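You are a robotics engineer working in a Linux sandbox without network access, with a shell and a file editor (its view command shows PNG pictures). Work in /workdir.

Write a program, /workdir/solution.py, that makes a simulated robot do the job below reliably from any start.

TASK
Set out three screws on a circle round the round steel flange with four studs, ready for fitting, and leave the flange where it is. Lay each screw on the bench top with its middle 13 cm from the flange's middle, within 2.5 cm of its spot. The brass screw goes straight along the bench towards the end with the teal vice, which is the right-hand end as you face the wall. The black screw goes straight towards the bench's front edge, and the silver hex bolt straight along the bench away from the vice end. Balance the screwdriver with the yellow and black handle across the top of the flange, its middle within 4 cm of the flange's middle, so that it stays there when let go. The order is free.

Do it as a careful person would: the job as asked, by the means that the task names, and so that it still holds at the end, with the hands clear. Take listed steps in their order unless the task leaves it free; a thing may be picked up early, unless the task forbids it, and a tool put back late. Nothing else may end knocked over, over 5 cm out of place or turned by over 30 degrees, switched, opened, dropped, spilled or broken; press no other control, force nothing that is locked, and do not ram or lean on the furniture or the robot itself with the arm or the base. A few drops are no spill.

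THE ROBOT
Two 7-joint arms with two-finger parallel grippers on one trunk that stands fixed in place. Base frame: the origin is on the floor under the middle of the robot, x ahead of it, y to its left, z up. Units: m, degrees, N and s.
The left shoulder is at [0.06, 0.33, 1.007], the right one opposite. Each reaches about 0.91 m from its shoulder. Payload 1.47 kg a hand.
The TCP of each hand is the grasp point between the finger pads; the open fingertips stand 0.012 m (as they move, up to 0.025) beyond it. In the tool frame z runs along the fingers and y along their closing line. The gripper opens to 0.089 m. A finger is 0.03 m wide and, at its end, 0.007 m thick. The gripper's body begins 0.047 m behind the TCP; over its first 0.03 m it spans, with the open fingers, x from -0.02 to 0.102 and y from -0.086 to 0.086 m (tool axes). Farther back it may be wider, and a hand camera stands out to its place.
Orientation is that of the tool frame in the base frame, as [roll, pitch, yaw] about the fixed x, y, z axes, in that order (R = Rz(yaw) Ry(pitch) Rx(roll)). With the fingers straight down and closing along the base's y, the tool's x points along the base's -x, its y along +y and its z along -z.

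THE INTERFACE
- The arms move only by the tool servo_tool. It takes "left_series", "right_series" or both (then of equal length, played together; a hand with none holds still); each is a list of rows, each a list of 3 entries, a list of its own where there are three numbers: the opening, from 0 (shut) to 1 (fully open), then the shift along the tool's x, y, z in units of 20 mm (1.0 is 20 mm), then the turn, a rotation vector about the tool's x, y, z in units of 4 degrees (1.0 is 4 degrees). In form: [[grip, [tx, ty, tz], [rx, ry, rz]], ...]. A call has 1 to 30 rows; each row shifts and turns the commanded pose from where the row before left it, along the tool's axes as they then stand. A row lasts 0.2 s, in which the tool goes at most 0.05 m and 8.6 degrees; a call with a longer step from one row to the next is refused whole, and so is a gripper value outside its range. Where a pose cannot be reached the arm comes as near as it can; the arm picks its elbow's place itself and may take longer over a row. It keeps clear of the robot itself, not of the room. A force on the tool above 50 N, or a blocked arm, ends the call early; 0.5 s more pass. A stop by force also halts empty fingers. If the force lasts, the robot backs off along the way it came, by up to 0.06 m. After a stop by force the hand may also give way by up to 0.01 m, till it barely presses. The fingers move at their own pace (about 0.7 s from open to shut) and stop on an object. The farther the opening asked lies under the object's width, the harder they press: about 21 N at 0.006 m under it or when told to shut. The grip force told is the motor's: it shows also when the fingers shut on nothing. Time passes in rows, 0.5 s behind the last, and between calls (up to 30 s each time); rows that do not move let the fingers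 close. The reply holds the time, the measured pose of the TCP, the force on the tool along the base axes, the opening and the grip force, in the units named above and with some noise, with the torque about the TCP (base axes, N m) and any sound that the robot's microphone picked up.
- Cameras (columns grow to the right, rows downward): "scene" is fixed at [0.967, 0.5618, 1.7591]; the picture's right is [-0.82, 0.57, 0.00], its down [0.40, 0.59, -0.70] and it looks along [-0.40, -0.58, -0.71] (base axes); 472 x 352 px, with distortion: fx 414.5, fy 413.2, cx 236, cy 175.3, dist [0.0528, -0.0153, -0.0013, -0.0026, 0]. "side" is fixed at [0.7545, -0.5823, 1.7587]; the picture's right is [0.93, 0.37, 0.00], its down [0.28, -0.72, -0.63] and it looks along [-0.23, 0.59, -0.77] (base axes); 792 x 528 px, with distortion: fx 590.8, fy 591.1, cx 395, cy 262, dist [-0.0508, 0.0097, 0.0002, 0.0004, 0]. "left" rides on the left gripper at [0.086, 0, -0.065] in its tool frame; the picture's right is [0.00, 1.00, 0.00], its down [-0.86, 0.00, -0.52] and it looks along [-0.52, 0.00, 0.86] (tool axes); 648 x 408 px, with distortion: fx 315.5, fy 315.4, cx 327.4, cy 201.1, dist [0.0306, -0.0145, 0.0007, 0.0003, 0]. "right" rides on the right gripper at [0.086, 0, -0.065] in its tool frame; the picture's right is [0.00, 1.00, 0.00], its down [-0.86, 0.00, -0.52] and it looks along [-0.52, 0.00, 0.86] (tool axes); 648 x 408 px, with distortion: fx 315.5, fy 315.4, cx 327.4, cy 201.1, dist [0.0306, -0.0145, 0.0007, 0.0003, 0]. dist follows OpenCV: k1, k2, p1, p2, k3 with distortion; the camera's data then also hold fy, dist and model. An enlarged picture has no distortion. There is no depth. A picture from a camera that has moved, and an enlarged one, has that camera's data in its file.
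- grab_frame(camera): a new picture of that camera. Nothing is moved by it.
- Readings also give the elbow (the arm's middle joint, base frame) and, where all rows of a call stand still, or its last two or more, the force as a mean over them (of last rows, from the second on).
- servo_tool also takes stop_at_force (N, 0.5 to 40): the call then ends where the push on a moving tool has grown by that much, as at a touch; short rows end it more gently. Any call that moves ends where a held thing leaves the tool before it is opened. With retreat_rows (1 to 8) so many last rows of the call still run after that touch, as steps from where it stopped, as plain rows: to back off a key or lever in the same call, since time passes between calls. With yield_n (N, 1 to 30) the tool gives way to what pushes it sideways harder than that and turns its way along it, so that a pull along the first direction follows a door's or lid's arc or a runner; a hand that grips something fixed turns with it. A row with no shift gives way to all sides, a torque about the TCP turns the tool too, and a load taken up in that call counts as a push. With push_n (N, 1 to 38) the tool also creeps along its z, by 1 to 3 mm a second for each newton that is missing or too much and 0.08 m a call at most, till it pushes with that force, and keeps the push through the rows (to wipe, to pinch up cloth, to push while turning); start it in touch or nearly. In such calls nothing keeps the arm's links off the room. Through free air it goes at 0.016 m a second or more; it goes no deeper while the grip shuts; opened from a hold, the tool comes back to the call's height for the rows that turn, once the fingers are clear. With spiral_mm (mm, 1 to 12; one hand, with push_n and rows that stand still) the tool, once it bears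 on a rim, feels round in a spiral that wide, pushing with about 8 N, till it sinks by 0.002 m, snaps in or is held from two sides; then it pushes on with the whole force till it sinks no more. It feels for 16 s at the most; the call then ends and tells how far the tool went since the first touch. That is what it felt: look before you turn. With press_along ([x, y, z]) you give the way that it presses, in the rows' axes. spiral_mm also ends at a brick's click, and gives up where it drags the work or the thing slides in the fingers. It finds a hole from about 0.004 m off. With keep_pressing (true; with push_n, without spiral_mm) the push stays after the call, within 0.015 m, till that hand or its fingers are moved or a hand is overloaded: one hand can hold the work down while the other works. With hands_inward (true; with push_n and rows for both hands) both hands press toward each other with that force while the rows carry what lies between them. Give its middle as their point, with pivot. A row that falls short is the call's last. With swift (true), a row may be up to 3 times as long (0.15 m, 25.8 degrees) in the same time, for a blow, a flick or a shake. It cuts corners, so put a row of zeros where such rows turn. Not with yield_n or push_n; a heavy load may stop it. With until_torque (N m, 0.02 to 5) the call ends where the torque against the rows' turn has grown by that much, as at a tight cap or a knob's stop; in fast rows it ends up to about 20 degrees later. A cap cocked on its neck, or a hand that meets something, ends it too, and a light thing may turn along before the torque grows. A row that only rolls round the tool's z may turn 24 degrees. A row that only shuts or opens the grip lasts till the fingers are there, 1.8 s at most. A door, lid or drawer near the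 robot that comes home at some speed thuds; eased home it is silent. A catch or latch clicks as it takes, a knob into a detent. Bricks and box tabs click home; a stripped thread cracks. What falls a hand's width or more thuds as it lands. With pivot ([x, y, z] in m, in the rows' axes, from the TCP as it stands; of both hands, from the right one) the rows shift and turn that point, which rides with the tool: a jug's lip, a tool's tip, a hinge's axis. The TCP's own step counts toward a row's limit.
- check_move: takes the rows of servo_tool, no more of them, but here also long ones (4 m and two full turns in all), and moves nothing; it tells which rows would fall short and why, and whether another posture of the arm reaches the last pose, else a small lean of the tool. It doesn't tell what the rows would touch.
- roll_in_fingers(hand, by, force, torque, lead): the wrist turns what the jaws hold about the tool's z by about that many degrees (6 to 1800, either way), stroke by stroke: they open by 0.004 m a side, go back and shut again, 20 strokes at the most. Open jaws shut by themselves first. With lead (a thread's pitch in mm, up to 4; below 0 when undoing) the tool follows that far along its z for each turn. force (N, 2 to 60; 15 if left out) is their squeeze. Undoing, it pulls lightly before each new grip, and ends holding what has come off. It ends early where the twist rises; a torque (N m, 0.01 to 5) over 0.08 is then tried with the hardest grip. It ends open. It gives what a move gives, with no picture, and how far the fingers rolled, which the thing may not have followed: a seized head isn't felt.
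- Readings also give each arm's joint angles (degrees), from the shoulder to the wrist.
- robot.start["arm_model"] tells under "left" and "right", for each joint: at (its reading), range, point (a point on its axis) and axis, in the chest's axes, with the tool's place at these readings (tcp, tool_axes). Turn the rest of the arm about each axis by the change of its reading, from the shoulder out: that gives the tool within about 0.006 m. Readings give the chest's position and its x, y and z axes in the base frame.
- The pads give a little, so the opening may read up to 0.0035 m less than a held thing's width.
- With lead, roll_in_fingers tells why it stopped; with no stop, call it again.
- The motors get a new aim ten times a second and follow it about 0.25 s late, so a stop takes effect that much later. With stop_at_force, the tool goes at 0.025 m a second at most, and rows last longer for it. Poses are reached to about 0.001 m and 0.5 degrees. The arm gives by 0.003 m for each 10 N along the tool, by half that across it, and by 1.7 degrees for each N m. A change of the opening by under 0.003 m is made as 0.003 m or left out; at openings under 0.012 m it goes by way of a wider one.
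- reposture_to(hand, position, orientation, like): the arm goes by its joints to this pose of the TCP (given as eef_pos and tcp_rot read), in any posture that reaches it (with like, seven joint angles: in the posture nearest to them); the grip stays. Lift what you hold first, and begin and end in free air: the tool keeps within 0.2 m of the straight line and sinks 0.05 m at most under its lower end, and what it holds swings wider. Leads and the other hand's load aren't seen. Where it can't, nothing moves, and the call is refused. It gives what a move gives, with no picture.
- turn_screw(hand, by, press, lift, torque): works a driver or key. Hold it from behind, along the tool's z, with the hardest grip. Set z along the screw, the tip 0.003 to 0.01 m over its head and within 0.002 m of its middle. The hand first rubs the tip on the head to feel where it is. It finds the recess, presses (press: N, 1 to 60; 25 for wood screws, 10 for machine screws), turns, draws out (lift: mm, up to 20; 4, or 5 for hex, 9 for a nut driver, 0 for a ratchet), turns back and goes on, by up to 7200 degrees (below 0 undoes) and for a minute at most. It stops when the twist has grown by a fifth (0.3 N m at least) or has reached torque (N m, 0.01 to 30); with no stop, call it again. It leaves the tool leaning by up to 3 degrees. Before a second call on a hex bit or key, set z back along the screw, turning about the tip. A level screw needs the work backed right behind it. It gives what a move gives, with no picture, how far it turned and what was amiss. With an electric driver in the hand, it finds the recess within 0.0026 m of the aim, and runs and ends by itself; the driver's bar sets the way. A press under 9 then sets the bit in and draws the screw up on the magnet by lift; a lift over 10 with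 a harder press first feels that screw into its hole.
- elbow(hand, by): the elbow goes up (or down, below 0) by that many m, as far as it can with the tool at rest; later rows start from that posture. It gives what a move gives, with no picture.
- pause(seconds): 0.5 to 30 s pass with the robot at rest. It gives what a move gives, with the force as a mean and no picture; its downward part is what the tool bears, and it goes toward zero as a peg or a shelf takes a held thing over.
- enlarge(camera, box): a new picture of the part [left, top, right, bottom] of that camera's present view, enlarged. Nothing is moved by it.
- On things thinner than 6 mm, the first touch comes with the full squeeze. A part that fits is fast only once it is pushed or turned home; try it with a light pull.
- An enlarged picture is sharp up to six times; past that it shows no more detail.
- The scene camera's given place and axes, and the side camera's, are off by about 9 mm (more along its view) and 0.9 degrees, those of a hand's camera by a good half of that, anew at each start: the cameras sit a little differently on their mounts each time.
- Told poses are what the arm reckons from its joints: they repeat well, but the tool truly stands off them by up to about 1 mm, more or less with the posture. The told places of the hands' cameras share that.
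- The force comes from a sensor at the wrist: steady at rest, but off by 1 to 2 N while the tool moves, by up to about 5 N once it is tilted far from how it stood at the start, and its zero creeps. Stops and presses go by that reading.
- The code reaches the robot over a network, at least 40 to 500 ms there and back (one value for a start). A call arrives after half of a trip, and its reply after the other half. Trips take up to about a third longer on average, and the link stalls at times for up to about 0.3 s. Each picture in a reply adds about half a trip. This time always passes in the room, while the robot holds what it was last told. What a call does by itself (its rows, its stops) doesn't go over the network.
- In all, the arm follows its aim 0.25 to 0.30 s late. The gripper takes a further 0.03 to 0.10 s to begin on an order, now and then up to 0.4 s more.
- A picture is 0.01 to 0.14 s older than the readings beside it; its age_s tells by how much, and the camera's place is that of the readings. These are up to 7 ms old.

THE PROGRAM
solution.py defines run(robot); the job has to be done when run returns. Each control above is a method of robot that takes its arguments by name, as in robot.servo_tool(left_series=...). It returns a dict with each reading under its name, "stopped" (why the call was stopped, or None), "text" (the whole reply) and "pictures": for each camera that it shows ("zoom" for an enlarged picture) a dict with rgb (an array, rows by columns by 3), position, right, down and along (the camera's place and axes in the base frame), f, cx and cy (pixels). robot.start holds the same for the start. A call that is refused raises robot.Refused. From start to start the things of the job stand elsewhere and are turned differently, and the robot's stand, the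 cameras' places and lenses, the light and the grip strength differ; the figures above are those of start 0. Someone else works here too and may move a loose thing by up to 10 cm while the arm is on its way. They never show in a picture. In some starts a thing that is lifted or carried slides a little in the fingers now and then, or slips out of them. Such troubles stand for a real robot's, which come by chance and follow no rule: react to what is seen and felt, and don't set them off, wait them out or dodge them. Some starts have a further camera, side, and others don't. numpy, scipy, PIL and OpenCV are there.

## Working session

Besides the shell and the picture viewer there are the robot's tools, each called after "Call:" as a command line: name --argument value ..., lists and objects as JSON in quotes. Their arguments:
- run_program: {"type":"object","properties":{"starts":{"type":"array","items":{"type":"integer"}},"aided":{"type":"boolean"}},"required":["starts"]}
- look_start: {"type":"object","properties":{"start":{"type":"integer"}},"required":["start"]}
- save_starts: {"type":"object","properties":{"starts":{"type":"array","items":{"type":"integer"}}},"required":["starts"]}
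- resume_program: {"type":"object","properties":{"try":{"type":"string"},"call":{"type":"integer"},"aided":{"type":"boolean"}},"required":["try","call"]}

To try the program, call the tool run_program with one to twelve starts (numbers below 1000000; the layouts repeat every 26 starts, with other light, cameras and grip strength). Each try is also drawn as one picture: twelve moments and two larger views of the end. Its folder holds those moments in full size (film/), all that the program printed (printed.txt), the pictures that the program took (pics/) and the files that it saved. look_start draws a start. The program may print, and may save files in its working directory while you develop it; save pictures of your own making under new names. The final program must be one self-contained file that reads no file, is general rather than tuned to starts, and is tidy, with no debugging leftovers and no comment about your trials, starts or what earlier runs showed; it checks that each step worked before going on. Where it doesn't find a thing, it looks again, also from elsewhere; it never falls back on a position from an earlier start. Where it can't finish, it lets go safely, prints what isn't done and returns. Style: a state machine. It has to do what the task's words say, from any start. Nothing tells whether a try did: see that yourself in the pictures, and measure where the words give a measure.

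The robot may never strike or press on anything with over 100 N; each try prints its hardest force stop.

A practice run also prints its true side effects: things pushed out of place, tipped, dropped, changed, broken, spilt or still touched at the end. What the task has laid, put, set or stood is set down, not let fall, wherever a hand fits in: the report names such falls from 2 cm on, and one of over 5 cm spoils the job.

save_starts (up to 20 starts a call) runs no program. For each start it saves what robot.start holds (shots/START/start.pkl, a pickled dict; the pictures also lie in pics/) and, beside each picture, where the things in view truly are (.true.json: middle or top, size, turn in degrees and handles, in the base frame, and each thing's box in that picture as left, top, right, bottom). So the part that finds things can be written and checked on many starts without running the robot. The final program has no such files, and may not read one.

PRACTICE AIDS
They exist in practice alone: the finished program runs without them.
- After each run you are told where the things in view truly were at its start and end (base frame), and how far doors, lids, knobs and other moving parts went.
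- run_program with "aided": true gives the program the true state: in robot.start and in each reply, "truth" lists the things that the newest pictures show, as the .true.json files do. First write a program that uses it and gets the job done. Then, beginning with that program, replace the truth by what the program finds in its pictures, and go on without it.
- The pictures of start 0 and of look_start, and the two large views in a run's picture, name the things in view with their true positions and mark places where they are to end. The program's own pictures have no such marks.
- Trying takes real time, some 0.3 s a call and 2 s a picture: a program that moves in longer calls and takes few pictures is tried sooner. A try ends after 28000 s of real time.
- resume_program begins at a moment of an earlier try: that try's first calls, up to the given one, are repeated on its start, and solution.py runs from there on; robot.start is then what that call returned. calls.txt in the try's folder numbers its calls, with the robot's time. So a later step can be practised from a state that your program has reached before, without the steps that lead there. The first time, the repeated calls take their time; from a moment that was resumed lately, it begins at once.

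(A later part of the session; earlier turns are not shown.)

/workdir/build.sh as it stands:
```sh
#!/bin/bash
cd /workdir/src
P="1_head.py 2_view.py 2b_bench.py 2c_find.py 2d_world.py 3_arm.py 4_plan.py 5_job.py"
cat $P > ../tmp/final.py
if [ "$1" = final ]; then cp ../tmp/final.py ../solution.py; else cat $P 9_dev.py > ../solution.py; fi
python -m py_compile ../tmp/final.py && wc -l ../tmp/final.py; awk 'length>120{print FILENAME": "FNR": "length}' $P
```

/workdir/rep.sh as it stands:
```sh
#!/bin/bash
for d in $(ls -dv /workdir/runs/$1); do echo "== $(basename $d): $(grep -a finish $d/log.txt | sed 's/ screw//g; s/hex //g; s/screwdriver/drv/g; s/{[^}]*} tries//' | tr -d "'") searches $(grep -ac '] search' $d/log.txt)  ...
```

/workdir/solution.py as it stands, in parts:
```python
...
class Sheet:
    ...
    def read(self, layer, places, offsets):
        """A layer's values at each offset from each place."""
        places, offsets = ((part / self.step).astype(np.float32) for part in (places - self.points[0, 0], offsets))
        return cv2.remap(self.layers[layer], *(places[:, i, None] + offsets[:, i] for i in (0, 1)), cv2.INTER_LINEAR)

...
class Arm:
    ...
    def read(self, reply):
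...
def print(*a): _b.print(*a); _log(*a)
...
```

Call:
run_program --starts '[249,275,255,258,259,252,267,274,301,262,269,283]' --aided true

```text
start 249: the program ran to its end; ended at 165 s after 77 calls; force stops 0; side effects: none; picture: runs/014_start249/film.png
truly, at the start (base frame, m): eighty millimetre brass screw middle [0.51, -0.243, 0.947], turned 180.0 degrees; window workbench top [0.75, 0.25, 0.94], turned 180.0 degrees; eighty millimetre black screw middle [0.514, -0.13, 0.947], turned 180.0 degrees; sixty millimetre hex bolt middle [0.535, 0.329, 0.948], turned 180.0 degrees; flat screwdriver middle [0.5, 0.554, 0.955], turned -176.0 degrees; blank flange middle [0.747, 0.262, 0.955], turned 180.0 degrees
truly, at the end (base frame, m): eighty millimetre brass screw middle [0.748, 0.13, 0.946], turned -150.0 degrees; window workbench top [0.75, 0.25, 0.94], turned 180.0 degrees; eighty millimetre black screw middle [0.618, 0.263, 0.947], turned 130.0 degrees; sixty millimetre hex bolt middle [0.749, 0.392, 0.948], turned -170.0 degrees; flat screwdriver middle [0.736, 0.261, 0.971], turned -178.0 degrees; blank flange middle [0.747, 0.262, 0.955], turned 180.0 degrees

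start 275: the program ran to its end; ended at 158 s after 75 calls; force stops 0; side effects: none; picture: runs/014_start275/film.png
truly, at the start (base frame, m): eighty millimetre brass screw middle [0.51, -0.243, 0.947], turned 180.0 degrees; window workbench top [0.75, 0.25, 0.94], turned -180.0 degrees; eighty millimetre black screw middle [0.514, -0.13, 0.947], turned 180.0 degrees; sixty millimetre hex bolt middle [0.535, 0.329, 0.948], turned -180.0 degrees; flat screwdriver middle [0.5, 0.554, 0.955], turned -176.0 degrees; blank flange middle [0.747, 0.262, 0.955], turned 180.0 degrees
truly, at the end (base frame, m): eighty millimetre brass screw middle [0.747, 0.133, 0.946], turned -150.0 degrees; window workbench top [0.75, 0.25, 0.94], turned -180.0 degrees; eighty millimetre black screw middle [0.614, 0.26, 0.946], turned 130.0 degrees; sixty millimetre hex bolt middle [0.746, 0.392, 0.948], turned -169.0 degrees; flat screwdriver middle [0.735, 0.261, 0.971], turned -180.0 degrees; blank flange middle [0.747, 0.262, 0.955], turned -180.0 degrees

start 255: the program ran to its end; ended at 165 s after 82 calls; force stops 0; side effects: none; picture: runs/014_start255/film.png
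truly, at the start (base frame, m): eighty millimetre brass screw middle [0.54, -0.265, 0.947], turned 180.0 degrees; window workbench top [0.75, 0.3, 0.94], turned 180.0 degrees; eighty millimetre black screw middle [0.526, -0.181, 0.947], turned 180.0 degrees; sixty millimetre hex bolt middle [0.535, 0.162, 0.948], turned 180.0 degrees; flat screwdriver middle [0.588, 0.253, 0.955], turned 166.0 degrees; blank flange middle [0.731, -0.061, 0.955], turned 180.0 degrees
truly, at the end (base frame, m): eighty millimetre brass screw middle [0.732, -0.191, 0.947], turned -170.0 degrees; window workbench top [0.75, 0.3, 0.94], turned 180.0 degrees; eighty millimetre black screw middle [0.606, -0.064, 0.946], turned -130.0 degrees; sixty millimetre hex bolt middle [0.734, 0.07, 0.948], turned 160.0 degrees; flat screwdriver middle [0.715, -0.063, 0.971], turned -178.0 degrees; blank flange middle [0.731, -0.061, 0.955], turned 180.0 degrees; vice jaw middle [0.497, -0.87, 1.024], slid to 0.032 (shut 0.0, open 0.08)
truly, parts that move: vice jaw slides from 0 (shut) to 80 (open) mm: 32 at the start, 32 to 32 on the way, 32 at the end

start 258: the program ran to its end; ended at 215 s after 94 calls; force stops 0; side effects: none; picture: runs/014_start258/film.png
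truly, at the start (base frame, m): eighty millimetre brass screw middle [0.522, -0.194, 0.947], turned 180.0 degrees; window workbench top [0.75, 0.25, 0.94], turned 180.0 degrees; eighty millimetre black screw middle [0.491, -0.164, 0.947], turned 180.0 degrees; sixty millimetre hex bolt middle [0.486, 0.151, 0.948], turned 180.0 degrees; flat screwdriver middle [0.632, 0.595, 0.955], turned 139.0 degrees; blank flange middle [0.663, -0.012, 0.955], turned 180.0 degrees
truly, at the end (base frame, m): eighty millimetre brass screw middle [0.664, -0.141, 0.946], turned -161.0 degrees; window workbench top [0.75, 0.25, 0.94], turned 180.0 degrees; eighty millimetre black screw middle [0.531, -0.008, 0.946], turned -131.0 degrees; sixty millimetre hex bolt middle [0.66, 0.122, 0.948], turned 160.0 degrees; flat screwdriver middle [0.652, -0.012, 0.971], turned 180.0 degrees; blank flange middle [0.663, -0.012, 0.955], turned 180.0 degrees

start 259: the program ran to its end; ended at 173 s after 77 calls; force stops 0; side effects: none; picture: runs/014_start259/film.png
truly, at the start (base frame, m): eighty millimetre brass screw middle [0.522, -0.313, 0.947], turned 180.0 degrees; window workbench top [0.75, 0.25, 0.94], turned 180.0 degrees; eighty millimetre black screw middle [0.501, -0.132, 0.947], turned 180.0 degrees; sixty millimetre hex bolt middle [0.484, 0.201, 0.948], turned 180.0 degrees; flat screwdriver middle [0.494, 0.623, 0.955], turned 82.0 degrees; blank flange middle [0.674, 0.092, 0.955], turned 180.0 degrees
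truly, at the end (base frame, m): eighty millimetre brass screw middle [0.681, -0.041, 0.946], turned -150.0 degrees; window workbench top [0.75, 0.25, 0.94], turned 180.0 degrees; eighty millimetre black screw middle [0.542, 0.093, 0.947], turned -130.0 degrees; sixty millimetre hex bolt middle [0.669, 0.223, 0.948], turned 170.0 degrees; flat screwdriver middle [0.692, 0.092, 0.971], turned 1.0 degrees; blank flange middle [0.674, 0.092, 0.955], turned 180.0 degrees

start 252: the program ran to its end; ended at 195 s after 93 calls; force stops 0; side effects: none; picture: runs/014_start252/film.png
truly, at the start (base frame, m): eighty millimetre brass screw middle [0.573, -0.313, 0.947], turned 180.0 degrees; window workbench top [0.8, 0.2, 0.94], turned 180.0 degrees; eighty millimetre black screw middle [0.56, -0.241, 0.947], turned 180.0 degrees; sixty millimetre hex bolt middle [0.53, 0.153, 0.948], turned 180.0 degrees; flat screwdriver middle [0.559, 0.319, 0.955], turned 13.0 degrees; blank flange middle [0.68, 0.046, 0.955], turned 180.0 degrees; vice jaw middle [0.547, -0.97, 1.024], slid to 0.032 (shut 0.0, open 0.08)
truly, at the end (base frame, m): eighty millimetre brass screw middle [0.682, -0.087, 0.946], turned -160.0 degrees; window workbench top [0.8, 0.2, 0.94], turned 180.0 degrees; eighty millimetre black screw middle [0.553, 0.045, 0.946], turned -130.0 degrees; sixty millimetre hex bolt middle [0.681, 0.178, 0.948], turned 170.0 degrees; flat screwdriver middle [0.698, 0.045, 0.971], turned 0.0 degrees; blank flange middle [0.68, 0.046, 0.955], turned 180.0 degrees
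truly, parts that move: vice jaw slides from 0 (shut) to 80 (open) mm: 32 at the start, 32 to 32 on the way, 32 at the end

start 267: the program ran to its end; ended at 182 s after 93 calls; force stops 0; side effects: none; picture: runs/014_start267/film.png
truly, at the start (base frame, m): eighty millimetre brass screw middle [0.547, 0.183, 0.947], turned -135.0 degrees; window workbench top [0.318, 0.742, 0.94], turned -135.0 degrees; eighty millimetre black screw middle [0.41, 0.32, 0.947], turned -135.0 degrees; sixty millimetre hex bolt middle [0.106, 0.587, 0.948], turned -135.0 degrees; flat screwdriver middle [0.248, 0.855, 0.955], turned 115.0 degrees; blank flange middle [0.317, 0.53, 0.955], turned -135.0 degrees
truly, at the end (base frame, m): eighty millimetre brass screw middle [0.408, 0.441, 0.947], turned -166.0 degrees; window workbench top [0.318, 0.742, 0.94], turned -135.0 degrees; eighty millimetre black screw middle [0.225, 0.446, 0.946], turned 174.0 degrees; sixty millimetre hex bolt middle [0.226, 0.621, 0.948], turned -116.0 degrees; flat screwdriver middle [0.328, 0.545, 0.971], turned 44.0 degrees; blank flange middle [0.317, 0.53, 0.955], turned -135.0 degrees
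truly, parts that move: vice handle turns from 0 (shut) to 4800 (open) degrees: 1920 at the start, 1920 to 1920 on the way, 1920 at the end

start 274: the program ran to its end; ended at 195 s after 99 calls; force stops 0; side effects: none; picture: runs/014_start274/film.png
truly, at the start (base frame, m): eighty millimetre brass screw middle [0.251, -0.61, 0.947], turned 135.0 degrees; window workbench top [0.707, -0.424, 0.94], turned 135.0 degrees; eighty millimetre black screw middle [0.289, -0.514, 0.947], turned 135.0 degrees; sixty millimetre hex bolt middle [0.527, -0.292, 0.948], turned 135.0 degrees; flat screwdriver middle [0.824, -0.129, 0.955], turned -87.0 degrees; blank flange middle [0.488, -0.584, 0.955], turned 135.0 degrees; tape measure middle [0.421, -0.852, 0.978], turned 135.0 degrees
truly, at the end (base frame, m): eighty millimetre brass screw middle [0.393, -0.681, 0.946], turned 136.0 degrees; window workbench top [0.707, -0.424, 0.94], turned 135.0 degrees; eighty millimetre black screw middle [0.395, -0.498, 0.946], turned -174.0 degrees; sixty millimetre hex bolt middle [0.575, -0.491, 0.948], turned 165.0 degrees; flat screwdriver middle [0.482, -0.579, 0.971], turned 135.0 degrees; blank flange middle [0.488, -0.584, 0.955], turned 135.0 degrees; tape measure middle [0.421, -0.852, 0.978], turned 135.0 degrees

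start 301: the program ran to its end; ended at 198 s after 79 calls; force stops 0; side effects: none; picture: runs/014_start301/film.png
truly, at the start (base frame, m): eighty millimetre brass screw middle [0.51, -0.243, 0.947], turned 180.0 degrees; window workbench top [0.75, 0.25, 0.94], turned -180.0 degrees; eighty millimetre black screw middle [0.514, -0.13, 0.947], turned 180.0 degrees; sixty millimetre hex bolt middle [0.535, 0.329, 0.948], turned -180.0 degrees; flat screwdriver middle [0.5, 0.554, 0.955], turned -176.0 degrees; blank flange middle [0.747, 0.262, 0.955], turned 180.0 degrees
truly, at the end (base frame, m): eighty millimetre brass screw middle [0.745, 0.132, 0.946], turned -151.0 degrees; window workbench top [0.75, 0.25, 0.94], turned -180.0 degrees; eighty millimetre black screw middle [0.615, 0.261, 0.946], turned 130.0 degrees; sixty millimetre hex bolt middle [0.748, 0.393, 0.948], turned -170.0 degrees; flat screwdriver middle [0.734, 0.263, 0.971], turned 180.0 degrees; blank flange middle [0.747, 0.262, 0.955], turned -180.0 degrees

start 262: the program ran to its end; ended at 217 s after 95 calls; force stops 0; side effects: none; picture: runs/014_start262/film.png
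truly, at the start (base frame, m): eighty millimetre brass screw middle [0.597, -0.343, 0.947], turned 180.0 degrees; window workbench top [0.8, 0.3, 0.94], turned 180.0 degrees; eighty millimetre black screw middle [0.567, -0.24, 0.947], turned 180.0 degrees; sixty millimetre hex bolt middle [0.578, 0.257, 0.948], turned 180.0 degrees; flat screwdriver middle [0.654, 0.511, 0.955], turned 124.0 degrees; blank flange middle [0.725, -0.162, 0.955], turned 180.0 degrees
truly, at the end (base frame, m): eighty millimetre brass screw middle [0.725, -0.297, 0.946], turned -180.0 degrees; window workbench top [0.8, 0.3, 0.94], turned 180.0 degrees; eighty millimetre black screw middle [0.597, -0.166, 0.946], turned -130.0 degrees; sixty millimetre hex bolt middle [0.727, -0.033, 0.947], turned 151.0 degrees; flat screwdriver middle [0.744, -0.163, 0.971], turned -1.0 degrees; blank flange middle [0.725, -0.162, 0.955], turned 180.0 degrees

start 269: the program ran to its end; ended at 170 s after 78 calls; force stops 0; side effects: none; picture: runs/014_start269/film.png
truly, at the start (base frame, m): eighty millimetre brass screw middle [0.59, -0.456, 0.947], turned 180.0 degrees; window workbench top [0.8, 0.2, 0.94], turned 180.0 degrees; eighty millimetre black screw middle [0.578, -0.229, 0.947], turned 180.0 degrees; sixty millimetre hex bolt middle [0.574, 0.053, 0.948], turned 180.0 degrees; flat screwdriver middle [0.544, 0.193, 0.955], turned 147.0 degrees; blank flange middle [0.814, 0.023, 0.955], turned 180.0 degrees
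truly, at the end (base frame, m): eighty millimetre brass screw middle [0.805, -0.104, 0.947], turned -160.0 degrees; window workbench top [0.8, 0.2, 0.94], turned 180.0 degrees; eighty millimetre black screw middle [0.685, 0.024, 0.947], turned -130.0 degrees; sixty millimetre hex bolt middle [0.815, 0.154, 0.948], turned 170.0 degrees; flat screwdriver middle [0.79, 0.026, 0.971], turned -180.0 degrees; blank flange middle [0.814, 0.023, 0.955], turned 180.0 degrees

start 283: the program ran to its end; ended at 216 s after 96 calls; force stops 0; side effects: none; picture: runs/014_start283/film.png
truly, at the start (base frame, m): eighty millimetre brass screw middle [0.559, -0.391, 0.947], turned 180.0 degrees; window workbench top [0.75, 0.25, 0.94], turned 180.0 degrees; eighty millimetre black screw middle [0.527, -0.231, 0.947], turned 180.0 degrees; sixty millimetre hex bolt middle [0.526, 0.072, 0.948], turned 180.0 degrees; flat screwdriver middle [0.551, 0.326, 0.955], turned -122.0 degrees; blank flange middle [0.825, -0.039, 0.955], turned 180.0 degrees
truly, at the end (base frame, m): eighty millimetre brass screw middle [0.825, -0.174, 0.946], turned -170.0 degrees; window workbench top [0.75, 0.25, 0.94], turned 180.0 degrees; eighty millimetre black screw middle [0.699, -0.041, 0.946], turned -129.0 degrees; sixty millimetre hex bolt middle [0.825, 0.093, 0.948], turned 161.0 degrees; flat screwdriver middle [0.84, -0.039, 0.971], turned 1.0 degrees; blank flange middle [0.825, -0.039, 0.955], turned 180.0 degrees
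```

```bash
cd /workdir; ./rep.sh '014_*' | grep -v check: ; cat runs/014_start258/printed.txt; ls runs/014_start258
```

```text
== 014_start249: [160s #76] finish  {brass: 1, black: 1, bolt: 1, drv: 1} searches 6 RESULT bra 2 bla 1 hex 2 scr 11 z 0.971
== 014_start252: [190s #92] finish  {brass: 1, black: 1, bolt: 1, drv: 2} searches 10 RESULT bra 4 bla 3 hex 2 scr 18 z 0.971
      WRONG find_bench screwdriver [0.568 0.328] 12 1.15 [0.559, 0.319, 0.955] 13.0
      WRONG find_bench hex bolt [0.532 0.166] -2 1.61 [0.53, 0.153, 0.948] 180.0
== 014_start255: [160s #81] finish  {brass: 1, black: 1, bolt: 1, drv: 2} searches 7 RESULT bra 1 bla 6 hex 3 scr 16 z 0.971
== 014_start258: [209s #93] finish  {brass: 1, black: 1, bolt: 1, drv: 2} searches 10 RESULT bra 1 bla 4 hex 5 scr 11 z 0.971
      STOPPED stopped in row 4 (left hand): the held thing left the tool; the commanded pose is now the measured one
== 014_start259: [169s #76] finish  {brass: 1, black: 1, bolt: 1, drv: 1} searches 6 RESULT bra 8 bla 2 hex 5 scr 18 z 0.971
== 014_start262: [213s #94] finish  {brass: 1, black: 1, bolt: 1, drv: 2} searches 8 RESULT bra 5 bla 4 hex 2 scr 19 z 0.971
== 014_start267: [179s #92] finish  {brass: 1, black: 1, bolt: 1, drv: 2} searches 11 RESULT bra 3 bla 8 hex 1 scr 19 z 0.971
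      WRONG find_bench brass screw [0.559 0.194] 44 0.68 [0.547, 0.183, 0.947] -135.0
      WRONG search hex bolt [0.226 0.634] -117 1.37 [0.226, 0.621, 0.948] -116.0
== 014_start269: [165s #77] finish  {brass: 1, black: 1, bolt: 1, drv: 1} searches 6 RESULT bra 9 bla 1 hex 1 scr 24 z 0.971
== 014_start274: [193s #98] finish  {brass: 1, black: 1, bolt: 1, drv: 2} searches 11 RESULT bra 6 bla 6 hex 5 scr 8 z 0.971
      WRONG search hex bolt [ 0.523 -0.299] 146 1.14 [0.527, -0.292, 0.948] 135.0
== 014_start275: [153s #74] finish  {brass: 1, black: 1, bolt: 1, drv: 1} searches 6 RESULT bra 1 bla 4 hex 1 scr 12 z 0.971
== 014_start283: [212s #95] finish  {brass: 1, black: 1, bolt: 1, drv: 2} searches 9 RESULT bra 5 bla 4 hex 2 scr 15 z 0.971
== 014_start301: [192s #78] finish  {brass: 1, black: 1, bolt: 1, drv: 1} searches 7 RESULT bra 2 bla 2 hex 1 scr 13 z 0.971
calls.txt
film
film.png
log.pkl
log.txt
pics
printed.txt
solution.py
```

View /workdir/runs/014_start283/film.png

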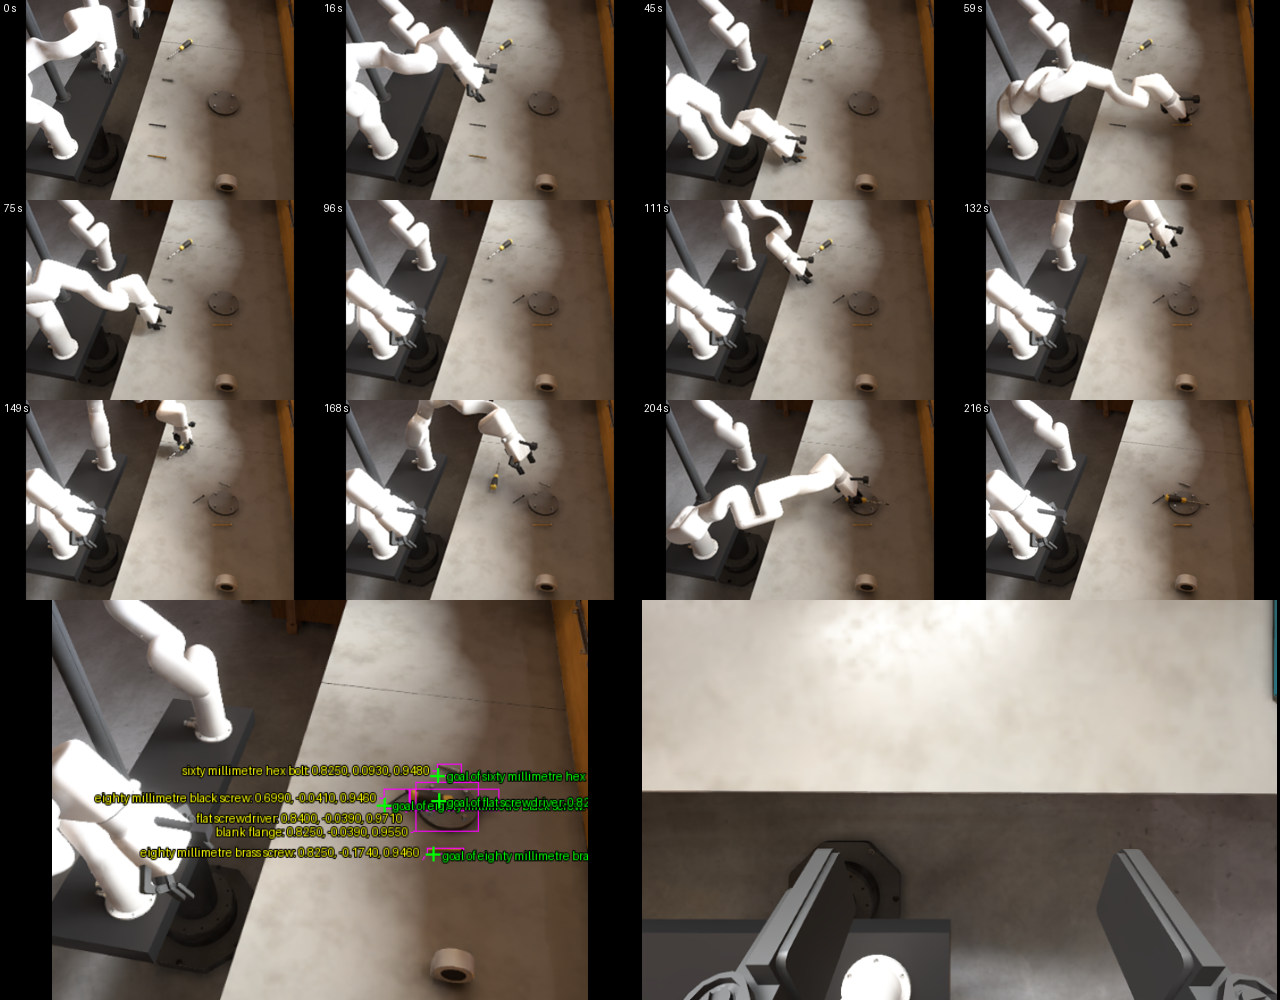

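```bash
cd /workdir; ./build.sh final; python - <<'E'
import ast,re,collections
s=open('solution.py').read(); t=ast.parse(s)
words=collections.Counter(re.findall(r'[A-Za-z_][A-Za-z_0-9]*',s))
defs=set()
for n in ast.walk(t):
    if isinstance(n,(ast.FunctionDef,ast.ClassDef)): defs.add(n.name)
    if isinstance(n,ast.Name) and isinstance(n.ctx,ast.Store): defs.add(n.id)
    if isinstance(n,ast.Attribute) and isinstance(n.ctx,ast.Store): defs.add(n.attr)
    if isinstance(n,ast.arg): defs.add(n.arg)
    if isinstance(n,ast.alias): defs.add(n.asname or n.name)
print('once only:',[d for d in defs if words[d]<2])
# attributes stored but never loaded
st={n.attr for n in ast.walk(t) if isinstance(n,ast.Attribute) and isinstance(n.ctx,ast.Store)}
ld={n.attr for n in ast.walk(t) if isinstance(n,ast.Attribute) and isinstance(n.ctx,ast.Load)}
print('attrs never read:',st-ld)
# locals never loaded
for f in ast.walk(t):
    if isinstance(f,ast.FunctionDef):
        a={n.id for n in ast.walk(f) if isinstance(n,ast.Name) and isinstance(n.ctx,ast.Store)}|{x.arg for x in f.args.args}
        b={n.id for n in ast.walk(f) if isinstance(n,ast.Name) and isinstance(n.ctx,ast.Load)}
        if a-b-{'_','self'}: print(f.name,a-b-{'_','self'})
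E
grep -nE "open\(|pickle|truth|print\(|import |sleep|TODO|trial|start [0-9]" solution.py; wc solution.py; md5sum solution.py
```

```text
1240 ../tmp/final.py
once only: []
attrs never read: set()
10:from collections import Counter
11:from dataclasses import dataclass, replace
13:import cv2
14:import numpy as np
15:from scipy.spatial.transform import Rotation
244:    def footprint(self, z):
591:        centre, reach = view.footprint(bench.z)
859:def footprint(name, hold, place):
893:            own = footprint(name, KINDS[name].holds[0], place)
909:                    own = footprint(name, KINDS[name].holds[0], place)
968:            parts.append(footprint(transfer.name, hold, Place(grip - hold.at * unit(angle), angle)))
1224:            print("Not done: the bench was not found.")
1229:            print("Not done: the flange was not found.")
1233:                print(f"Not done: the {name} was not found.")
1235:                print(f"Not done: the {name} is not in its place.")
 1240  7130 60645 solution.py
6e5fcae64fa08ff7de0dbead72b19c3d  solution.py
```

Call:
run_program --starts '[1000,1001,1002,1003,1004,1005,1006,1007,1008,1009,1010,1011]' --aided false

```text
start 1000: the program ran to its end; ended at 161 s after 78 calls; force stops 0; side effects: none; picture: runs/015_start1000/film.png
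truly, at the start (base frame, m): eighty millimetre brass screw middle [0.542, -0.339, 0.947], turned 180.0 degrees; window workbench top [0.75, 0.3, 0.94], turned 180.0 degrees; eighty millimetre black screw middle [0.502, -0.262, 0.947], turned 180.0 degrees; sixty millimetre hex bolt middle [0.523, 0.084, 0.948], turned 180.0 degrees; flat screwdriver middle [0.796, 0.284, 0.955], turned -57.0 degrees; blank flange middle [0.709, 0.01, 0.955], turned 180.0 degrees
truly, at the end (base frame, m): eighty millimetre brass screw middle [0.714, -0.121, 0.946], turned -159.0 degrees; window workbench top [0.75, 0.3, 0.94], turned 180.0 degrees; eighty millimetre black screw middle [0.58, 0.009, 0.946], turned -129.0 degrees; sixty millimetre hex bolt middle [0.703, 0.142, 0.948], turned 160.0 degrees; flat screwdriver middle [0.725, 0.011, 0.971], turned -1.0 degrees; blank flange middle [0.709, 0.01, 0.955], turned 180.0 degrees; vice jaw middle [0.497, -0.87, 1.024], slid to 0.032 (shut 0.0, open 0.08); vice handle middle [0.421, -0.87, 0.988], turned to 1920.0 degrees (shut 0.0, open 4800.0)
truly, parts that move: vice jaw slides from 0 (shut) to 80 (open) mm: 32 at the start, 32 to 32 on the way, 32 at the end; vice handle turns from 0 (shut) to 4800 (open) degrees: 1920 at the start, 1920 to 1920 on the way, 1920 at the end

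start 1001: the program ran to its end; ended at 232 s after 102 calls; force stops 0; side effects: none; picture: runs/015_start1001/film.png
truly, at the start (base frame, m): eighty millimetre brass screw middle [0.641, -0.255, 0.947], turned 180.0 degrees; window workbench top [0.85, 0.25, 0.94], turned 180.0 degrees; eighty millimetre black screw middle [0.629, -0.114, 0.947], turned 180.0 degrees; sixty millimetre hex bolt middle [0.617, 0.347, 0.948], turned 180.0 degrees; flat screwdriver middle [0.721, 0.577, 0.955], turned 160.0 degrees; blank flange middle [0.703, 0.164, 0.955], turned 180.0 degrees
truly, at the end (base frame, m): eighty millimetre brass screw middle [0.706, 0.034, 0.946], turned -152.0 degrees; window workbench top [0.85, 0.25, 0.94], turned 180.0 degrees; eighty millimetre black screw middle [0.573, 0.165, 0.946], turned -130.0 degrees; sixty millimetre hex bolt middle [0.699, 0.295, 0.948], turned -180.0 degrees; flat screwdriver middle [0.687, 0.163, 0.971], turned -179.0 degrees; blank flange middle [0.703, 0.164, 0.955], turned 180.0 degrees

start 1002: the program ran to its end; ended at 198 s after 100 calls; force stops 0; side effects: none; picture: runs/015_start1002/film.png
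truly, at the start (base frame, m): eighty millimetre brass screw middle [0.251, -0.61, 0.947], turned 135.0 degrees; window workbench top [0.707, -0.424, 0.94], turned 135.0 degrees; eighty millimetre black screw middle [0.289, -0.514, 0.947], turned 135.0 degrees; sixty millimetre hex bolt middle [0.527, -0.292, 0.948], turned 135.0 degrees; flat screwdriver middle [0.824, -0.129, 0.955], turned -87.0 degrees; blank flange middle [0.488, -0.584, 0.955], turned 135.0 degrees; tape measure middle [0.421, -0.852, 0.978], turned 135.0 degrees
truly, at the end (base frame, m): eighty millimetre brass screw middle [0.394, -0.681, 0.946], turned 136.0 degrees; window workbench top [0.707, -0.424, 0.94], turned 135.0 degrees; eighty millimetre black screw middle [0.398, -0.496, 0.946], turned -174.0 degrees; sixty millimetre hex bolt middle [0.581, -0.495, 0.948], turned 165.0 degrees; flat screwdriver middle [0.482, -0.579, 0.971], turned 133.0 degrees; blank flange middle [0.488, -0.584, 0.955], turned 135.0 degrees; tape measure middle [0.421, -0.852, 0.978], turned 135.0 degrees

start 1003: the program ran to its end; ended at 166 s after 78 calls; force stops 0; side effects: none; picture: runs/015_start1003/film.png
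truly, at the start (base frame, m): eighty millimetre brass screw middle [0.51, -0.243, 0.947], turned 180.0 degrees; window workbench top [0.75, 0.25, 0.94], turned 180.0 degrees; eighty millimetre black screw middle [0.514, -0.13, 0.947], turned 180.0 degrees; sixty millimetre hex bolt middle [0.535, 0.329, 0.948], turned 180.0 degrees; flat screwdriver middle [0.5, 0.554, 0.955], turned -176.0 degrees; blank flange middle [0.747, 0.262, 0.955], turned 180.0 degrees
truly, at the end (base frame, m): eighty millimetre brass screw middle [0.748, 0.131, 0.947], turned -150.0 degrees; window workbench top [0.75, 0.25, 0.94], turned 180.0 degrees; eighty millimetre black screw middle [0.619, 0.268, 0.946], turned 129.0 degrees; sixty millimetre hex bolt middle [0.749, 0.394, 0.948], turned -171.0 degrees; flat screwdriver middle [0.737, 0.263, 0.971], turned -178.0 degrees; blank flange middle [0.747, 0.262, 0.955], turned 180.0 degrees

start 1004: the program ran to its end; ended at 252 s after 111 calls; force stops 0; side effects: none; picture: runs/015_start1004/film.png
truly, at the start (base frame, m): eighty millimetre brass screw middle [0.651, -0.4, 0.947], turned 180.0 degrees; window workbench top [0.85, 0.25, 0.94], turned 180.0 degrees; eighty millimetre black screw middle [0.651, -0.306, 0.947], turned 180.0 degrees; sixty millimetre hex bolt middle [0.63, -0.011, 0.948], turned 180.0 degrees; flat screwdriver middle [0.632, 0.403, 0.955], turned 128.0 degrees; blank flange middle [0.791, -0.206, 0.955], turned 180.0 degrees; vice handle middle [0.521, -0.92, 0.988], turned to 1920.0 degrees (shut 0.0, open 4800.0); vice jaw middle [0.597, -0.92, 1.024], slid to 0.032 (shut 0.0, open 0.08)
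truly, at the end (base frame, m): eighty millimetre brass screw middle [0.789, -0.33, 0.946], turned 180.0 degrees; window workbench top [0.85, 0.25, 0.94], turned 180.0 degrees; eighty millimetre black screw middle [0.663, -0.204, 0.947], turned -130.0 degrees; sixty millimetre hex bolt middle [0.791, -0.073, 0.948], turned -160.0 degrees; flat screwdriver middle [0.806, -0.202, 0.971], turned 1.0 degrees; blank flange middle [0.791, -0.206, 0.955], turned 180.0 degrees
truly, parts that move: vice handle turns from 0 (shut) to 4800 (open) degrees: 1920 at the start, 1920 to 1920 on the way, 1920 at the end; vice jaw slides from 0 (shut) to 80 (open) mm: 32 at the start, 32 to 32 on the way, 32 at the end

start 1005: the program ran to its end; ended at 157 s after 81 calls; force stops 0; side effects: none; picture: runs/015_start1005/film.png
truly, at the start (base frame, m): eighty millimetre brass screw middle [0.527, -0.333, 0.947], turned 180.0 degrees; window workbench top [0.75, 0.2, 0.94], turned 180.0 degrees; eighty millimetre black screw middle [0.545, -0.134, 0.947], turned 180.0 degrees; sixty millimetre hex bolt middle [0.527, 0.139, 0.948], turned 180.0 degrees; flat screwdriver middle [0.631, 0.454, 0.955], turned 60.0 degrees; blank flange middle [0.697, -0.014, 0.955], turned 180.0 degrees
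truly, at the end (base frame, m): eighty millimetre brass screw middle [0.697, -0.139, 0.946], turned -161.0 degrees; window workbench top [0.75, 0.2, 0.94], turned 180.0 degrees; eighty millimetre black screw middle [0.566, -0.01, 0.946], turned -132.0 degrees; sixty millimetre hex bolt middle [0.695, 0.121, 0.948], turned 160.0 degrees; flat screwdriver middle [0.714, -0.019, 0.968], turned -4.0 degrees; blank flange middle [0.697, -0.014, 0.955], turned 180.0 degrees

start 1006: the program ran to its end; ended at 170 s after 83 calls; force stops 0; side effects: none; picture: runs/015_start1006/film.png
truly, at the start (base frame, m): eighty millimetre brass screw middle [0.573, -0.313, 0.947], turned 180.0 degrees; window workbench top [0.8, 0.2, 0.94], turned 180.0 degrees; eighty millimetre black screw middle [0.56, -0.241, 0.947], turned 180.0 degrees; sixty millimetre hex bolt middle [0.53, 0.153, 0.948], turned 180.0 degrees; flat screwdriver middle [0.559, 0.319, 0.955], turned 13.0 degrees; blank flange middle [0.68, 0.046, 0.955], turned 180.0 degrees; vice handle middle [0.471, -0.97, 0.988], turned to 1920.0 degrees (shut 0.0, open 4800.0); vice jaw middle [0.547, -0.97, 1.024], slid to 0.032 (shut 0.0, open 0.08)
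truly, at the end (base frame, m): eighty millimetre brass screw middle [0.68, -0.082, 0.947], turned -159.0 degrees; window workbench top [0.8, 0.2, 0.94], turned 180.0 degrees; eighty millimetre black screw middle [0.552, 0.043, 0.946], turned -129.0 degrees; sixty millimetre hex bolt middle [0.68, 0.176, 0.948], turned 170.0 degrees; flat screwdriver middle [0.697, 0.045, 0.971], turned -2.0 degrees; blank flange middle [0.68, 0.046, 0.955], turned 180.0 degrees
truly, parts that move: vice handle turns from 0 (shut) to 4800 (open) degrees: 1920 at the start, 1920 to 1920 on the way, 1920 at the end; vice jaw slides from 0 (shut) to 80 (open) mm: 32 at the start, 32 to 32 on the way, 32 at the end

start 1007: the program ran to its end; ended at 155 s after 84 calls; force stops 0; side effects: none; picture: runs/015_start1007/film.png
truly, at the start (base frame, m): eighty millimetre brass screw middle [0.587, 0.163, 0.947], turned -135.0 degrees; window workbench top [0.354, 0.707, 0.94], turned -135.0 degrees; eighty millimetre black screw middle [0.504, 0.257, 0.947], turned -135.0 degrees; sixty millimetre hex bolt middle [0.16, 0.583, 0.948], turned -135.0 degrees; flat screwdriver middle [0.363, 0.745, 0.955], turned -106.0 degrees; blank flange middle [0.549, 0.504, 0.955], turned -135.0 degrees
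truly, at the end (base frame, m): eighty millimetre brass screw middle [0.639, 0.417, 0.946], turned -166.0 degrees; window workbench top [0.354, 0.707, 0.94], turned -135.0 degrees; eighty millimetre black screw middle [0.455, 0.414, 0.947], turned 175.0 degrees; sixty millimetre hex bolt middle [0.454, 0.597, 0.948], turned -146.0 degrees; flat screwdriver middle [0.545, 0.499, 0.971], turned -134.0 degrees; blank flange middle [0.549, 0.504, 0.955], turned -135.0 degrees

start 1008: the program ran to its end; ended at 176 s after 78 calls; force stops 0; side effects: none; picture: runs/015_start1008/film.png
truly, at the start (base frame, m): eighty millimetre brass screw middle [0.521, -0.32, 0.947], turned -180.0 degrees; window workbench top [0.75, 0.25, 0.94], turned -180.0 degrees; eighty millimetre black screw middle [0.502, -0.154, 0.947], turned 180.0 degrees; sixty millimetre hex bolt middle [0.489, 0.225, 0.948], turned -180.0 degrees; flat screwdriver middle [0.711, 0.574, 0.955], turned 124.0 degrees; blank flange middle [0.744, 0.214, 0.955], turned 180.0 degrees
truly, at the end (base frame, m): eighty millimetre brass screw middle [0.74, 0.084, 0.946], turned -150.0 degrees; window workbench top [0.75, 0.25, 0.94], turned -180.0 degrees; eighty millimetre black screw middle [0.613, 0.213, 0.947], turned 130.0 degrees; sixty millimetre hex bolt middle [0.743, 0.343, 0.948], turned 180.0 degrees; flat screwdriver middle [0.726, 0.215, 0.971], turned 179.0 degrees; blank flange middle [0.744, 0.214, 0.955], turned -180.0 degrees

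start 1009: the program ran to its end; ended at 154 s after 76 calls; force stops 0; side effects: none; picture: runs/015_start1009/film.png
truly, at the start (base frame, m): eighty millimetre brass screw middle [0.54, -0.265, 0.947], turned 180.0 degrees; window workbench top [0.75, 0.3, 0.94], turned 180.0 degrees; eighty millimetre black screw middle [0.526, -0.181, 0.947], turned 180.0 degrees; sixty millimetre hex bolt middle [0.535, 0.162, 0.948], turned 180.0 degrees; flat screwdriver middle [0.588, 0.253, 0.955], turned 166.0 degrees; blank flange middle [0.731, -0.061, 0.955], turned 180.0 degrees
truly, at the end (base frame, m): eighty millimetre brass screw middle [0.731, -0.194, 0.946], turned -169.0 degrees; window workbench top [0.75, 0.3, 0.94], turned 180.0 degrees; eighty millimetre black screw middle [0.603, -0.062, 0.946], turned -129.0 degrees; sixty millimetre hex bolt middle [0.729, 0.07, 0.948], turned 160.0 degrees; flat screwdriver middle [0.717, -0.061, 0.971], turned -179.0 degrees; blank flange middle [0.731, -0.061, 0.955], turned 180.0 degrees; vice jaw middle [0.497, -0.87, 1.024], slid to 0.032 (shut 0.0, open 0.08)
truly, parts that move: vice jaw slides from 0 (shut) to 80 (open) mm: 32 at the start, 32 to 32 on the way, 32 at the end

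start 1010: the program ran to its end; ended at 213 s after 95 calls; force stops 0; side effects: none; picture: runs/015_start1010/film.png
truly, at the start (base frame, m): eighty millimetre brass screw middle [0.62, -0.443, 0.947], turned 180.0 degrees; window workbench top [0.85, 0.2, 0.94], turned 180.0 degrees; eighty millimetre black screw middle [0.594, -0.316, 0.947], turned 180.0 degrees; sixty millimetre hex bolt middle [0.612, 0.0, 0.948], turned 180.0 degrees; flat screwdriver middle [0.662, 0.232, 0.955], turned 162.0 degrees; blank flange middle [0.786, -0.256, 0.955], turned 180.0 degrees
truly, at the end (base frame, m): eighty millimetre brass screw middle [0.784, -0.388, 0.946], turned 180.0 degrees; window workbench top [0.85, 0.2, 0.94], turned 180.0 degrees; eighty millimetre black screw middle [0.657, -0.257, 0.947], turned -131.0 degrees; sixty millimetre hex bolt middle [0.788, -0.129, 0.947], turned -159.0 degrees; flat screwdriver middle [0.805, -0.252, 0.971], turned 1.0 degrees; blank flange middle [0.786, -0.256, 0.955], turned 180.0 degrees

start 1011: the program ran to its end; ended at 223 s after 111 calls; force stops 0; side effects: none; picture: runs/015_start1011/film.png
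truly, at the start (base frame, m): eighty millimetre brass screw middle [0.559, -0.391, 0.947], turned 180.0 degrees; window workbench top [0.75, 0.25, 0.94], turned 180.0 degrees; eighty millimetre black screw middle [0.527, -0.231, 0.947], turned 180.0 degrees; sixty millimetre hex bolt middle [0.526, 0.072, 0.948], turned 180.0 degrees; flat screwdriver middle [0.551, 0.326, 0.955], turned -122.0 degrees; blank flange middle [0.825, -0.039, 0.955], turned 180.0 degrees
truly, at the end (base frame, m): eighty millimetre brass screw middle [0.826, -0.17, 0.947], turned -170.0 degrees; window workbench top [0.75, 0.25, 0.94], turned 180.0 degrees; eighty millimetre black screw middle [0.699, -0.042, 0.946], turned -129.0 degrees; sixty millimetre hex bolt middle [0.83, 0.09, 0.947], turned 161.0 degrees; flat screwdriver middle [0.839, -0.037, 0.964], turned 3.0 degrees; blank flange middle [0.825, -0.039, 0.955], turned 180.0 degrees
```

View /workdir/runs/015_start1011/film.png

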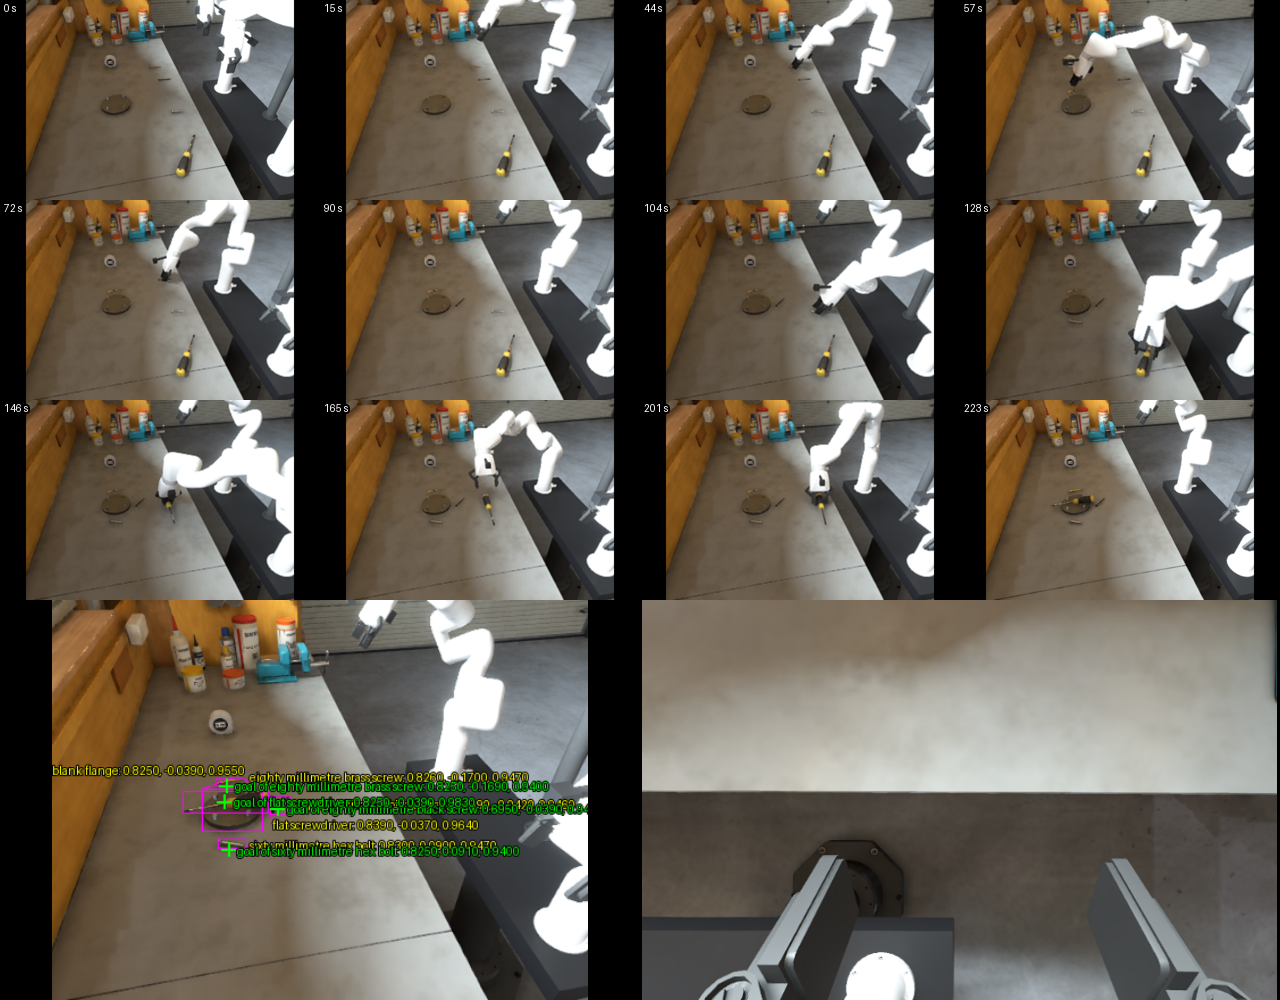

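```bash
cd /workdir/runs; ls 015_start1011/pics 015_start1011/film 015_start1005/pics; cat 015_start1011/printed.txt; tail -n 45 015_start1011/calls.txt | cut -c1-260; grep -l "left the tool" 015_*/calls.txt
```

```text
015_start1005/pics:
000_left.json
000_left.png
000_right.json
000_right.png
000_scene.json
000_scene.png
000_side.json
000_side.png
003_left.json
003_left.png
005_left.json
005_left.png
008_right.json
008_right.png
010_right.json
010_right.png
013_right.json
013_right.png
016_right.json
016_right.png
032_right.json
032_right.png
036_right.json
036_right.png
051_right.json
051_right.png
056_left.json
056_left.png
057_left.json
057_left.png
073_left.json
073_left.png
077_left.json
077_left.png
080_left.json
080_left.png
083_left.json
083_left.png
099_left.json
099_left.png
101_left.json
101_left.png

015_start1011/film:
00_0s.png
01_15s.png
02_44s.png
03_57s.png
04_72s.png
05_90s.png
06_104s.png
07_128s.png
08_146s.png
09_165s.png
10_201s.png
11_223s.png

015_start1011/pics:
000_left.json
000_left.png
000_right.json
000_right.png
000_scene.json
000_scene.png
000_side.json
000_side.png
003_left.json
003_left.png
005_left.json
005_left.png
008_right.json
008_right.png
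010_right.json
010_right.png
013_right.json
013_right.png
016_right.json
016_right.png
017_right.json
017_right.png
033_right.json
033_right.png
037_right.json
037_right.png
038_right.json
038_right.png
053_right.json
053_right.png
058_left.json
058_left.png
059_left.json
059_left.png
075_left.json
075_left.png
078_left.json
078_left.png
094_left.json
094_left.png
096_left.json
096_left.png
101_right.json
101_right.png
102_right.json
102_right.png
112_right.json
112_right.png
115_right.json
115_right.png
118_right.json
118_right.png
119_right.json
119_right.png
133_right.json
133_right.png
135_right.json
135_right.png
67 137.7 s servo_tool
68 138.8 s servo_tool
69 145.7 s servo_tool
70 148.2 s servo_tool
71 149.5 s servo_tool
72 150.8 s servo_tool
73 153.8 s servo_tool
74 154.0 s grab_frame
75 156.5 s servo_tool
76 156.7 s grab_frame
77 161.0 s servo_tool
78 161.2 s check_move
79 164.9 s servo_tool
80 165.1 s grab_frame
81 166.2 s grab_frame
82 168.3 s servo_tool
83 169.3 s servo_tool
84 175.0 s servo_tool
85 175.9 s servo_tool
86 177.4 s servo_tool
87 178.7 s servo_tool
88 180.0 s servo_tool
89 183.4 s servo_tool
90 183.6 s grab_frame
91 186.2 s servo_tool
92 186.3 s grab_frame
93 187.6 s check_move
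94 190.3 s servo_tool
95 190.4 s grab_frame
96 191.8 s grab_frame
97 193.9 s servo_tool
98 195.0 s servo_tool
99 200.7 s servo_tool
100 201.6 s servo_tool
101 203.1 s servo_tool
102 204.6 s servo_tool
103 208.7 s servo_tool
104 212.7 s servo_tool
105 214.0 s servo_tool
106 215.3 s servo_tool
107 217.2 s servo_tool
108 217.4 s grab_frame
109 218.9 s servo_tool
110 219.1 s grab_frame
111 223.3 s servo_tool
```

```bash
cd /workdir; python - <<'E'
from PIL import Image
import glob
def L(p): return Image.open(p).convert('RGB')
a=L('runs/015_start1011/film/11_223s.png'); print(a.size)
b=L(sorted(glob.glob('runs/015_start1005/film/*'))[-1]); print(b.size)
ims=[L('runs/015_start1011/pics/133_right.png'),L('runs/015_start1011/pics/135_right.png'),L('runs/015_start1005/pics/099_left.png'),L('runs/015_start1005/pics/101_left.png')]
W=Image.new('RGB',(1296,816+max(a.size[1],b.size[1])))
for i,m in enumerate(ims): W.paste(m,(648*(i%2),408*(i//2)))
W.paste(a,(0,816)); W.paste(b,(648,816))
W.save('tmp/a.png')
E
```

```text
(640, 400)
(640, 400)
```

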